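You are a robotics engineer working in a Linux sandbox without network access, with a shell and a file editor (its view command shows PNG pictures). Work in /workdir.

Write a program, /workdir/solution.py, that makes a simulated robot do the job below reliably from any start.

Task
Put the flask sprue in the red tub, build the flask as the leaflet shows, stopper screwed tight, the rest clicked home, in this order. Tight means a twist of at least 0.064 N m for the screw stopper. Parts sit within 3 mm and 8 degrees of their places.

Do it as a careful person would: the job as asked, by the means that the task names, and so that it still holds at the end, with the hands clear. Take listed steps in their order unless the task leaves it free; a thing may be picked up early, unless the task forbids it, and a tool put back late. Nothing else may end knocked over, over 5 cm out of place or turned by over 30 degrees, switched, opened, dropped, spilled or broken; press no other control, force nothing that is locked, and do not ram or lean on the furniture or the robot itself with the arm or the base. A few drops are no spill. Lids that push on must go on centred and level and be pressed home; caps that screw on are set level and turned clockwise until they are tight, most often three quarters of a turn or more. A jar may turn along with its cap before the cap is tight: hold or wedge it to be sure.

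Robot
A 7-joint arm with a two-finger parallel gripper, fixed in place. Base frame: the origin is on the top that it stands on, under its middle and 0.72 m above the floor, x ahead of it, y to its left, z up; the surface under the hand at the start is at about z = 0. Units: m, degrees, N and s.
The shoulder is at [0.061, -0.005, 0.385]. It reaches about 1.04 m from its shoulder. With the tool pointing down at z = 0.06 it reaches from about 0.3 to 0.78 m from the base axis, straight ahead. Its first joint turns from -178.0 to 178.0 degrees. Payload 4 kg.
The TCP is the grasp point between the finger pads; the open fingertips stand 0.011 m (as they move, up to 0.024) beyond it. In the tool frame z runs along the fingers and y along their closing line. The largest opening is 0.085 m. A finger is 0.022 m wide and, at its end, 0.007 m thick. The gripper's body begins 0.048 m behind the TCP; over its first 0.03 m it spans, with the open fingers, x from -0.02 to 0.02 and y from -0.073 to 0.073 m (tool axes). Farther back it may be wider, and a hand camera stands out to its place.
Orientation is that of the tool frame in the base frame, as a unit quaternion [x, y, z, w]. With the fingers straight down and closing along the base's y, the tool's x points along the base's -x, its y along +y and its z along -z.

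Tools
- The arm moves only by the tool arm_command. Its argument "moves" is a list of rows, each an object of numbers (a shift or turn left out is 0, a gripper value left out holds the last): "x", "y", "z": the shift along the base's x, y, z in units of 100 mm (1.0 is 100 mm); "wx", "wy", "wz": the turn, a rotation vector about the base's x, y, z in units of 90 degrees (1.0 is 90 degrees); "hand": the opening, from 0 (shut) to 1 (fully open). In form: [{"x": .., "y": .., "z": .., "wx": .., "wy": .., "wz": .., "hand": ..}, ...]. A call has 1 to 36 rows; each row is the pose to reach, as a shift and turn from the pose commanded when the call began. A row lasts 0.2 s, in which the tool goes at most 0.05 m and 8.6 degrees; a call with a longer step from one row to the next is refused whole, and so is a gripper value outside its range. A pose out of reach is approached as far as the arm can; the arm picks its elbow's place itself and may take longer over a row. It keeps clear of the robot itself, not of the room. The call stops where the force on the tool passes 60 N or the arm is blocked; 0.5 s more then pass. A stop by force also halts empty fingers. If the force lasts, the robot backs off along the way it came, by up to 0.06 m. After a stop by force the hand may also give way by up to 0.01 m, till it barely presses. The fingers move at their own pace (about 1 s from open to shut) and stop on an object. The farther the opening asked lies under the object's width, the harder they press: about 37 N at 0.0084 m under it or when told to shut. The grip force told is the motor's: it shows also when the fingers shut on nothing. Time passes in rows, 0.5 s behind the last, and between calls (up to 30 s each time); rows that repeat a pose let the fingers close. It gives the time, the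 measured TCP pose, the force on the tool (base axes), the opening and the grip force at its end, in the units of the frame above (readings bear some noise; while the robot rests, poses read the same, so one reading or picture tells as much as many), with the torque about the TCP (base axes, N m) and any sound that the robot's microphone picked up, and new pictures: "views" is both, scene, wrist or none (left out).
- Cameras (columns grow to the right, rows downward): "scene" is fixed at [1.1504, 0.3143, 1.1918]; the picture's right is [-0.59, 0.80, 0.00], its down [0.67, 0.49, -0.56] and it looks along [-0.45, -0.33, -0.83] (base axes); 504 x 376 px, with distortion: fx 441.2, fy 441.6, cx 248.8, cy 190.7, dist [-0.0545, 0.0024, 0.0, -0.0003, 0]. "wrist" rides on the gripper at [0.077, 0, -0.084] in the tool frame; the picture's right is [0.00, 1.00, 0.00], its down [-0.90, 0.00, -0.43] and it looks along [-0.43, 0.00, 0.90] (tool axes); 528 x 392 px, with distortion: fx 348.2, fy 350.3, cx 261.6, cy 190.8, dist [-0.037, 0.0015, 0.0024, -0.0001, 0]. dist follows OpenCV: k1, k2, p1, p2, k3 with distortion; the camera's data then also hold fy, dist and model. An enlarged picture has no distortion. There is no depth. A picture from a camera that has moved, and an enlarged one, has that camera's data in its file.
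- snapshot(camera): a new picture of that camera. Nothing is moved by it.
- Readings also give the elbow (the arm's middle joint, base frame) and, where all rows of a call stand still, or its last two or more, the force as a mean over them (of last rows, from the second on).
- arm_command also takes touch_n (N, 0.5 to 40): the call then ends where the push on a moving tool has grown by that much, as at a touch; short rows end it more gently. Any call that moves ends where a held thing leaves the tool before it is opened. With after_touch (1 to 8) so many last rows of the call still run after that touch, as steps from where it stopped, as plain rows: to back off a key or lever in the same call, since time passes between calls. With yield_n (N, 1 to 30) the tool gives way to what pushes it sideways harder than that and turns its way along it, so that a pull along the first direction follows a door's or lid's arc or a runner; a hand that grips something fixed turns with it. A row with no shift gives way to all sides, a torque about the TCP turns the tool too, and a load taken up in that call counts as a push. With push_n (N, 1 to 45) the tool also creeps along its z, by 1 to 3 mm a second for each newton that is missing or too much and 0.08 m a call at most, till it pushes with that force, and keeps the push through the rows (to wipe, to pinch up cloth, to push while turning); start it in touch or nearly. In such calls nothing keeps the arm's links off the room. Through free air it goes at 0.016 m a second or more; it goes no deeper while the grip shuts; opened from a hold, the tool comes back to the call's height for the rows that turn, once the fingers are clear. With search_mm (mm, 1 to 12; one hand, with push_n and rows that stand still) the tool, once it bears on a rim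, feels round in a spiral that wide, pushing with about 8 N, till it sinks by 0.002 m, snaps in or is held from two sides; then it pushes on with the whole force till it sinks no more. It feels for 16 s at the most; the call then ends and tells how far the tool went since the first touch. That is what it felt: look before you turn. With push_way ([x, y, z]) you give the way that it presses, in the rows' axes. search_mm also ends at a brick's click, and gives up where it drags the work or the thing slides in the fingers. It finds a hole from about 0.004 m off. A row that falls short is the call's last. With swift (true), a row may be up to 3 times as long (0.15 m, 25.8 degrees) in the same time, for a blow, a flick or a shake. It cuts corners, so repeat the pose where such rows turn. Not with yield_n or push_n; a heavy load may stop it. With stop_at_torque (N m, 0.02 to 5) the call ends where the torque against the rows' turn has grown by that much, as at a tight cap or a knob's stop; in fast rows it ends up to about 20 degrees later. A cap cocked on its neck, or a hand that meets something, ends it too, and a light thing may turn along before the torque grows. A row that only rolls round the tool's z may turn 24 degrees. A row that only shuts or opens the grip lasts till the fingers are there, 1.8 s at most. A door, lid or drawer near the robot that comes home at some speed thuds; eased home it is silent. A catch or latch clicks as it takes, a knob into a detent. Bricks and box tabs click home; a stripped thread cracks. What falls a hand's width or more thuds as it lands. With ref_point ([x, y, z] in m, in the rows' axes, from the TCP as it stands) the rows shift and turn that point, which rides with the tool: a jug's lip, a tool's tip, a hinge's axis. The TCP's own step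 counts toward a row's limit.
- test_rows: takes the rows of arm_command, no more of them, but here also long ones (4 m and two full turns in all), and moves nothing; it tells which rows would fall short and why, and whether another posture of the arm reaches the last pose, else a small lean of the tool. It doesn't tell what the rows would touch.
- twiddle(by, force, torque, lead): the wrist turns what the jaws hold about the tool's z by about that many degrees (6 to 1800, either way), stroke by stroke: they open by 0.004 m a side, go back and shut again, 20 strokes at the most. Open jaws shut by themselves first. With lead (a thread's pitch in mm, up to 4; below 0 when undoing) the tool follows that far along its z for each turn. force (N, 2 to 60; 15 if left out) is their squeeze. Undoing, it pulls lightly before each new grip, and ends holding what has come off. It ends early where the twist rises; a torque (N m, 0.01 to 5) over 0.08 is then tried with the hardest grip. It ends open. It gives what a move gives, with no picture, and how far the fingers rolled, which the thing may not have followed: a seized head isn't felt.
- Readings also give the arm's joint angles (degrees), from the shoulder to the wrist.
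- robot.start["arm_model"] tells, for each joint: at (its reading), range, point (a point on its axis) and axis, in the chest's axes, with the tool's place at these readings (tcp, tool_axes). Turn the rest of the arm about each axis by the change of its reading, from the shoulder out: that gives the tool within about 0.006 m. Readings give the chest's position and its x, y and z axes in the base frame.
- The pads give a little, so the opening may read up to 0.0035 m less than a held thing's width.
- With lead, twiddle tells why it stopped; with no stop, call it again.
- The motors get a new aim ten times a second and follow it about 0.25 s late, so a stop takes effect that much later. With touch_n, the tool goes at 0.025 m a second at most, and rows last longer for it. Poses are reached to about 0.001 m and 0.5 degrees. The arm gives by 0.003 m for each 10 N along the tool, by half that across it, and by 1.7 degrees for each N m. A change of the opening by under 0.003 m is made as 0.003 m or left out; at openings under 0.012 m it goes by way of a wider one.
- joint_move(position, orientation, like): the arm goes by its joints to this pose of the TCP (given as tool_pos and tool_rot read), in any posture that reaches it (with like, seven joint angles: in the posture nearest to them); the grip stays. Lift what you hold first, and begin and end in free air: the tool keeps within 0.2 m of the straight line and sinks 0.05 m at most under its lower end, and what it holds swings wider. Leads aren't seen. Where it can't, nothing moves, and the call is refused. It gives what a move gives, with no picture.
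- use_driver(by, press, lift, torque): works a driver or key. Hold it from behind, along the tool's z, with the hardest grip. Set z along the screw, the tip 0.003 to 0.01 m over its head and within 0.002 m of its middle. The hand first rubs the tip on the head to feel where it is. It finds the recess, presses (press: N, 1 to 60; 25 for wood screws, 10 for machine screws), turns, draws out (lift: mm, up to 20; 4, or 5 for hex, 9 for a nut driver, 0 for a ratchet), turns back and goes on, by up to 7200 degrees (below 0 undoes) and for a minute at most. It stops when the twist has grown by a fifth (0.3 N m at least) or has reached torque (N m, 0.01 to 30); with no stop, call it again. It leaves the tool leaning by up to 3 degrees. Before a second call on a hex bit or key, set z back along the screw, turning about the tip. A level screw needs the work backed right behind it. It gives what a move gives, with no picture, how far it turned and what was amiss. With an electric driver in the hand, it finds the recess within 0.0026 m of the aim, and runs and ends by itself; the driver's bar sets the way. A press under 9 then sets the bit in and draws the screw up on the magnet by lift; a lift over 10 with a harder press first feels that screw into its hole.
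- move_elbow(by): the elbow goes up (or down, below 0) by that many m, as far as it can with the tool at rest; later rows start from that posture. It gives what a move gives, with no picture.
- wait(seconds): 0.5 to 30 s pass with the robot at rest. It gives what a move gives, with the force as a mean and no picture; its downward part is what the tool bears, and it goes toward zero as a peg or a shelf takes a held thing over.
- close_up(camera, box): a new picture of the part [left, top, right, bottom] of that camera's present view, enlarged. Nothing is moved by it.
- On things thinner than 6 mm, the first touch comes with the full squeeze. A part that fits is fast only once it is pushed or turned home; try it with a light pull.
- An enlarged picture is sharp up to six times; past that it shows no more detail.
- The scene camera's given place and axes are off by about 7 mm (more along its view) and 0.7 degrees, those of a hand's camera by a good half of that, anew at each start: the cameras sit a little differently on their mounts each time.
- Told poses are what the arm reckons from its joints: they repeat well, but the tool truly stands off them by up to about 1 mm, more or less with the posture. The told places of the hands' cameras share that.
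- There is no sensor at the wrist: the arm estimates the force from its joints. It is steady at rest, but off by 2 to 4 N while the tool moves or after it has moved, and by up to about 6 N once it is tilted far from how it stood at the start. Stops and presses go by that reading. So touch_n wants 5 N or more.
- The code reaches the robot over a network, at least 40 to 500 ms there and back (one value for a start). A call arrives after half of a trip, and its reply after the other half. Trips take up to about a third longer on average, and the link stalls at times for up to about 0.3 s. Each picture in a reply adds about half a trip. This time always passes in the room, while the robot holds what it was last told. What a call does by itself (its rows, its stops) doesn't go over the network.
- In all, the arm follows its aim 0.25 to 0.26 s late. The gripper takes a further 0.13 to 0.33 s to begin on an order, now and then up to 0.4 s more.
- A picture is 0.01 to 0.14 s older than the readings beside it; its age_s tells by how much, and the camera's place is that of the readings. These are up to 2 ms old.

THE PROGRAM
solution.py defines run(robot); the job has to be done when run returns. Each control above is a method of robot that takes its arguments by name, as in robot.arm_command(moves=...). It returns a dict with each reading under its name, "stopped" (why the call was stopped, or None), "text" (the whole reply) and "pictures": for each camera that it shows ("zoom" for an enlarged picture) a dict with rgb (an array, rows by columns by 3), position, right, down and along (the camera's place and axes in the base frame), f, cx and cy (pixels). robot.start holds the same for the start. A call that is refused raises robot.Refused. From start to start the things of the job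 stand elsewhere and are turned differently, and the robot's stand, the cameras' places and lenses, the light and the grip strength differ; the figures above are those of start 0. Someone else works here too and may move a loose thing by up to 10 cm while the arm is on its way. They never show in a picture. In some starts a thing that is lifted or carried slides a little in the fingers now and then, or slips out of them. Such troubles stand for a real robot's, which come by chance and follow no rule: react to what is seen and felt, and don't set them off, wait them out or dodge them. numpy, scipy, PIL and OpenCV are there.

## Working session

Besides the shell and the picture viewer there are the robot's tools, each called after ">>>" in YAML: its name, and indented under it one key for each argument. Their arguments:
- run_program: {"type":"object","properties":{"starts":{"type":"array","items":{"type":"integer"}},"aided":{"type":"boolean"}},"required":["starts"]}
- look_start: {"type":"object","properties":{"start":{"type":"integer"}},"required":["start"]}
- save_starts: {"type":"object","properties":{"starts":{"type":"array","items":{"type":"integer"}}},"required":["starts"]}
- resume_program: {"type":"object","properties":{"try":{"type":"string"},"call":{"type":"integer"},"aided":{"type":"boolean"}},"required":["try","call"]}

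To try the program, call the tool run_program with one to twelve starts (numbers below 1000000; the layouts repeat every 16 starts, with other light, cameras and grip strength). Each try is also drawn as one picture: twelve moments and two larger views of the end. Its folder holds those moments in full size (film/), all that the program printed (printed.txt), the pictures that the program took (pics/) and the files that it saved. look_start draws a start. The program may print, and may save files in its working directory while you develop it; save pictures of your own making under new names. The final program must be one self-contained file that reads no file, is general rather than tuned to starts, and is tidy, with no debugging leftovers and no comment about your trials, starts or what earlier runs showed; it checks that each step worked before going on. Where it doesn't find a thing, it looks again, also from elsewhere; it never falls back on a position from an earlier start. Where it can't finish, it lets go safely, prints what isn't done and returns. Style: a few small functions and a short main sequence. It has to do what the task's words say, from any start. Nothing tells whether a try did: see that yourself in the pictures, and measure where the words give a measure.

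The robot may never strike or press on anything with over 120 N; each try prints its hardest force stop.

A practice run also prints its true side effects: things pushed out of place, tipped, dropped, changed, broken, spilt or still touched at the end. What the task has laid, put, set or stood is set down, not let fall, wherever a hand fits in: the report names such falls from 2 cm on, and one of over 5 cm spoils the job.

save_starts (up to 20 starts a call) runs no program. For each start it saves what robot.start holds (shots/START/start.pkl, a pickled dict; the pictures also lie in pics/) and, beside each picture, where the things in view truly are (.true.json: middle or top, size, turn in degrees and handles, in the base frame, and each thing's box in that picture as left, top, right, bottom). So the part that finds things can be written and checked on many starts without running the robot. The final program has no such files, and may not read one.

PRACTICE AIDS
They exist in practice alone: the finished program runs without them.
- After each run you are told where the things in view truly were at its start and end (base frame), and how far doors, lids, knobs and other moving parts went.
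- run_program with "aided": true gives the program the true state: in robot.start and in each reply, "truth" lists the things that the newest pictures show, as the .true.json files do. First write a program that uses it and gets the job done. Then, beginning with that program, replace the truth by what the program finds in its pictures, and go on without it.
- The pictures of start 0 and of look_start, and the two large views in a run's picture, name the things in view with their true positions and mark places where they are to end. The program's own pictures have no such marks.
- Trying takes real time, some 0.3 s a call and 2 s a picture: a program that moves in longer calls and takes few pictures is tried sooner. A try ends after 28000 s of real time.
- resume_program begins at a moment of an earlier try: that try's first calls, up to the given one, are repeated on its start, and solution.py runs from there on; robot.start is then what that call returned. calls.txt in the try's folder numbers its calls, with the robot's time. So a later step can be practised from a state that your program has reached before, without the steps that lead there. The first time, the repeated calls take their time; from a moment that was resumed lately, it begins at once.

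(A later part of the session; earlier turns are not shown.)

View /workdir/runs/097_start288/film.png

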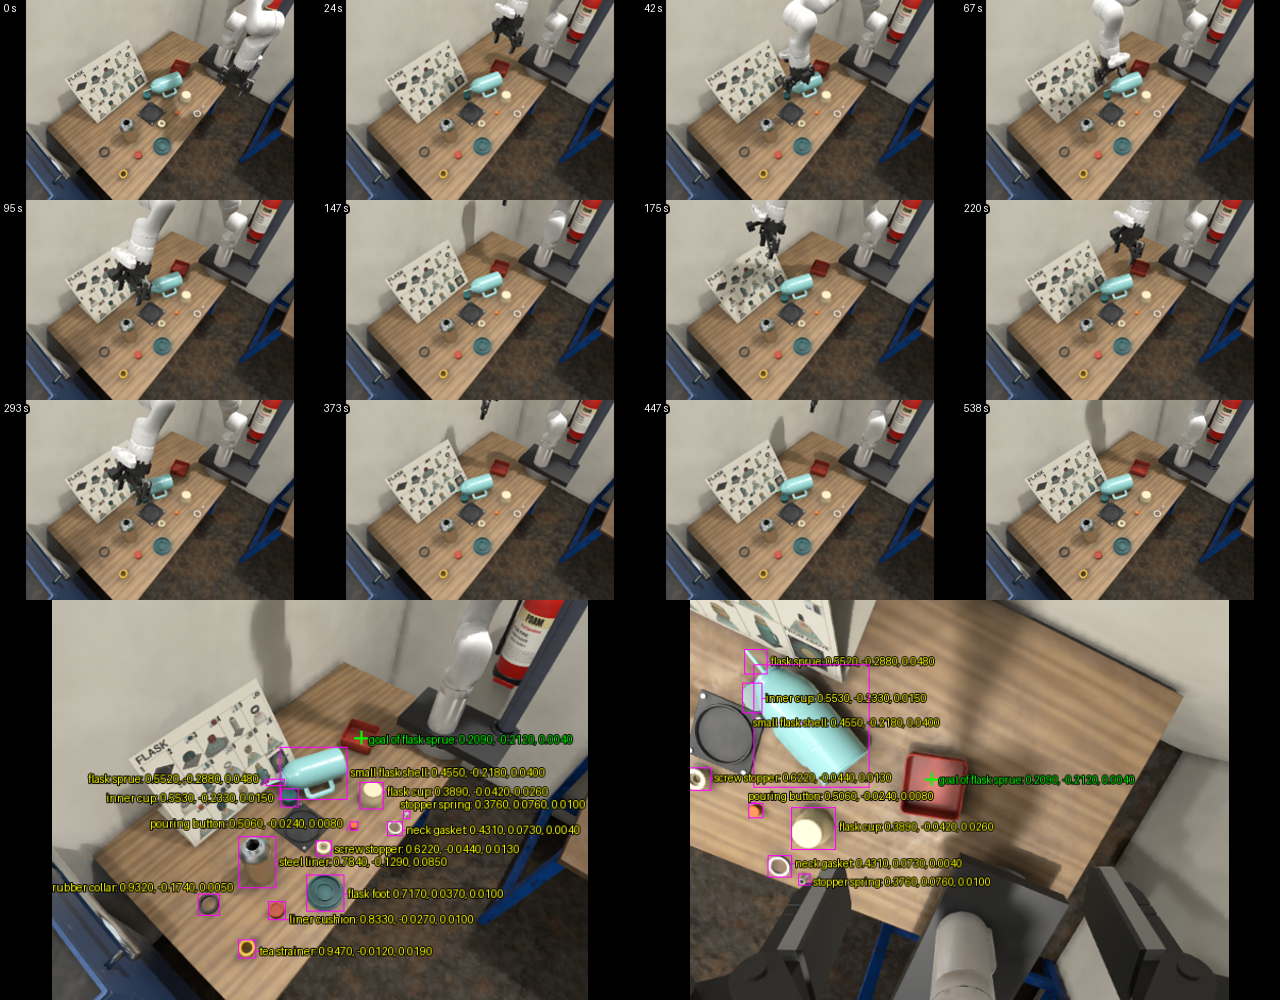

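View /workdir/tmp/m.png

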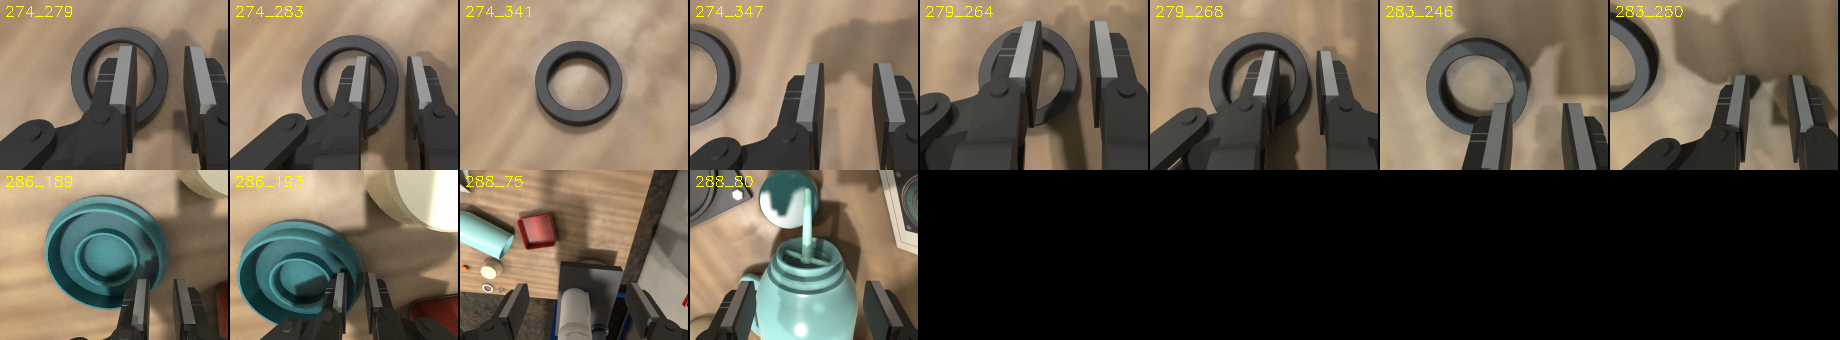

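```bash
cd /workdir && for s in "288 79 93" "274 282 293" "279 267 278" "286 192 203"; do set -- $s; echo == $1; sed -n "$2,$3p" runs/097_start$1/calls.txt | tr '\n' ';'; echo; done; cmp solution.py runs/097_start287/solution.py && echo "solution.py is the tested file"; grep -nE "open\(|truth|pickle|print\(|start [0-9]|runs/" solution.py; tail -18 solution.py
```

```text
== 288
79 154.7 s arm_command;80 154.9 s close_up;81 156.3 s arm_command;82 157.3 s arm_command;83 160.7 s arm_command;84 161.7 s arm_command;85 163.8 s arm_command;86 165.4 s arm_command;87 167.4 s arm_command;88 168.5 s arm_command;89 169.7 s arm_command;90 171.4 s arm_command;91 173.8 s joint_move;92 175.1 s arm_command;93 175.4 s close_up;
== 274
282 503.6 s arm_command;283 503.8 s close_up;284 504.8 s arm_command;285 506.3 s arm_command;286 507.9 s arm_command;287 509.2 s arm_command;288 510.4 s arm_command;289 512.9 s arm_command;290 515.3 s joint_move;291 517.3 s joint_move;292 518.9 s arm_command;293 519.0 s close_up;
== 279
267 438.1 s arm_command;268 438.1 s close_up;269 439.0 s arm_command;270 440.2 s arm_command;271 441.7 s arm_command;272 442.8 s arm_command;273 443.8 s arm_command;274 446.9 s arm_command;275 449.8 s joint_move;276 451.4 s joint_move;277 453.2 s arm_command;278 453.3 s close_up;
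== 286
192 334.8 s arm_command;193 335.0 s close_up;194 336.1 s arm_command;195 337.6 s arm_command;196 339.2 s arm_command;197 340.7 s arm_command;198 341.7 s arm_command;199 344.4 s arm_command;200 346.5 s joint_move;201 349.4 s joint_move;202 350.9 s arm_command;203 351.1 s close_up;
solution.py is the tested file
1471:    print(f"The {name} is down on its seat, but no click was heard.")
1581:        print(f"Not finished: {trouble}. Not built in: {', '.join(bench.loose()) or 'nothing'}.")


def run(robot):
    arm, bench = Arm(robot), Bench(robot)
    try:
        draw_in(arm, bench)
        attempt(remove_sprue, arm, bench)
        for name in ORDER:
            if name == "liner":
                attempt(clear_fixture, arm, bench)
            if name == "stopper":
                attempt(screw_stopper, arm, bench)
                attempt(align_handle, arm, bench)
            else:
                attempt(add_part, arm, bench, name)
    except Exception as trouble:
        print(f"Not finished: {trouble}. Not built in: {', '.join(bench.loose()) or 'nothing'}.")
    arm.rise(0.08)
```

View /workdir/runs/097_start286/film.png

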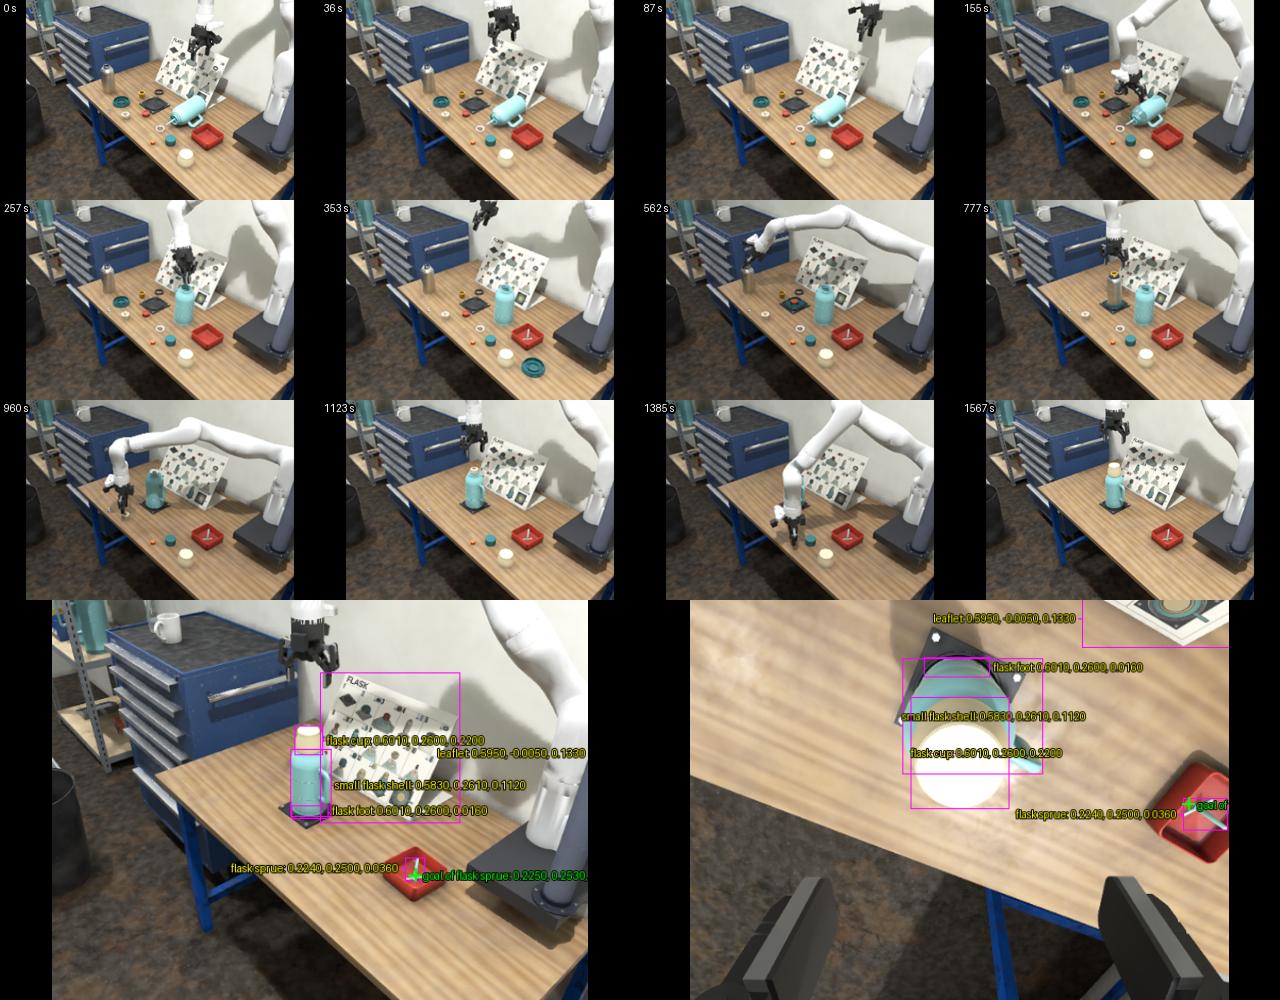

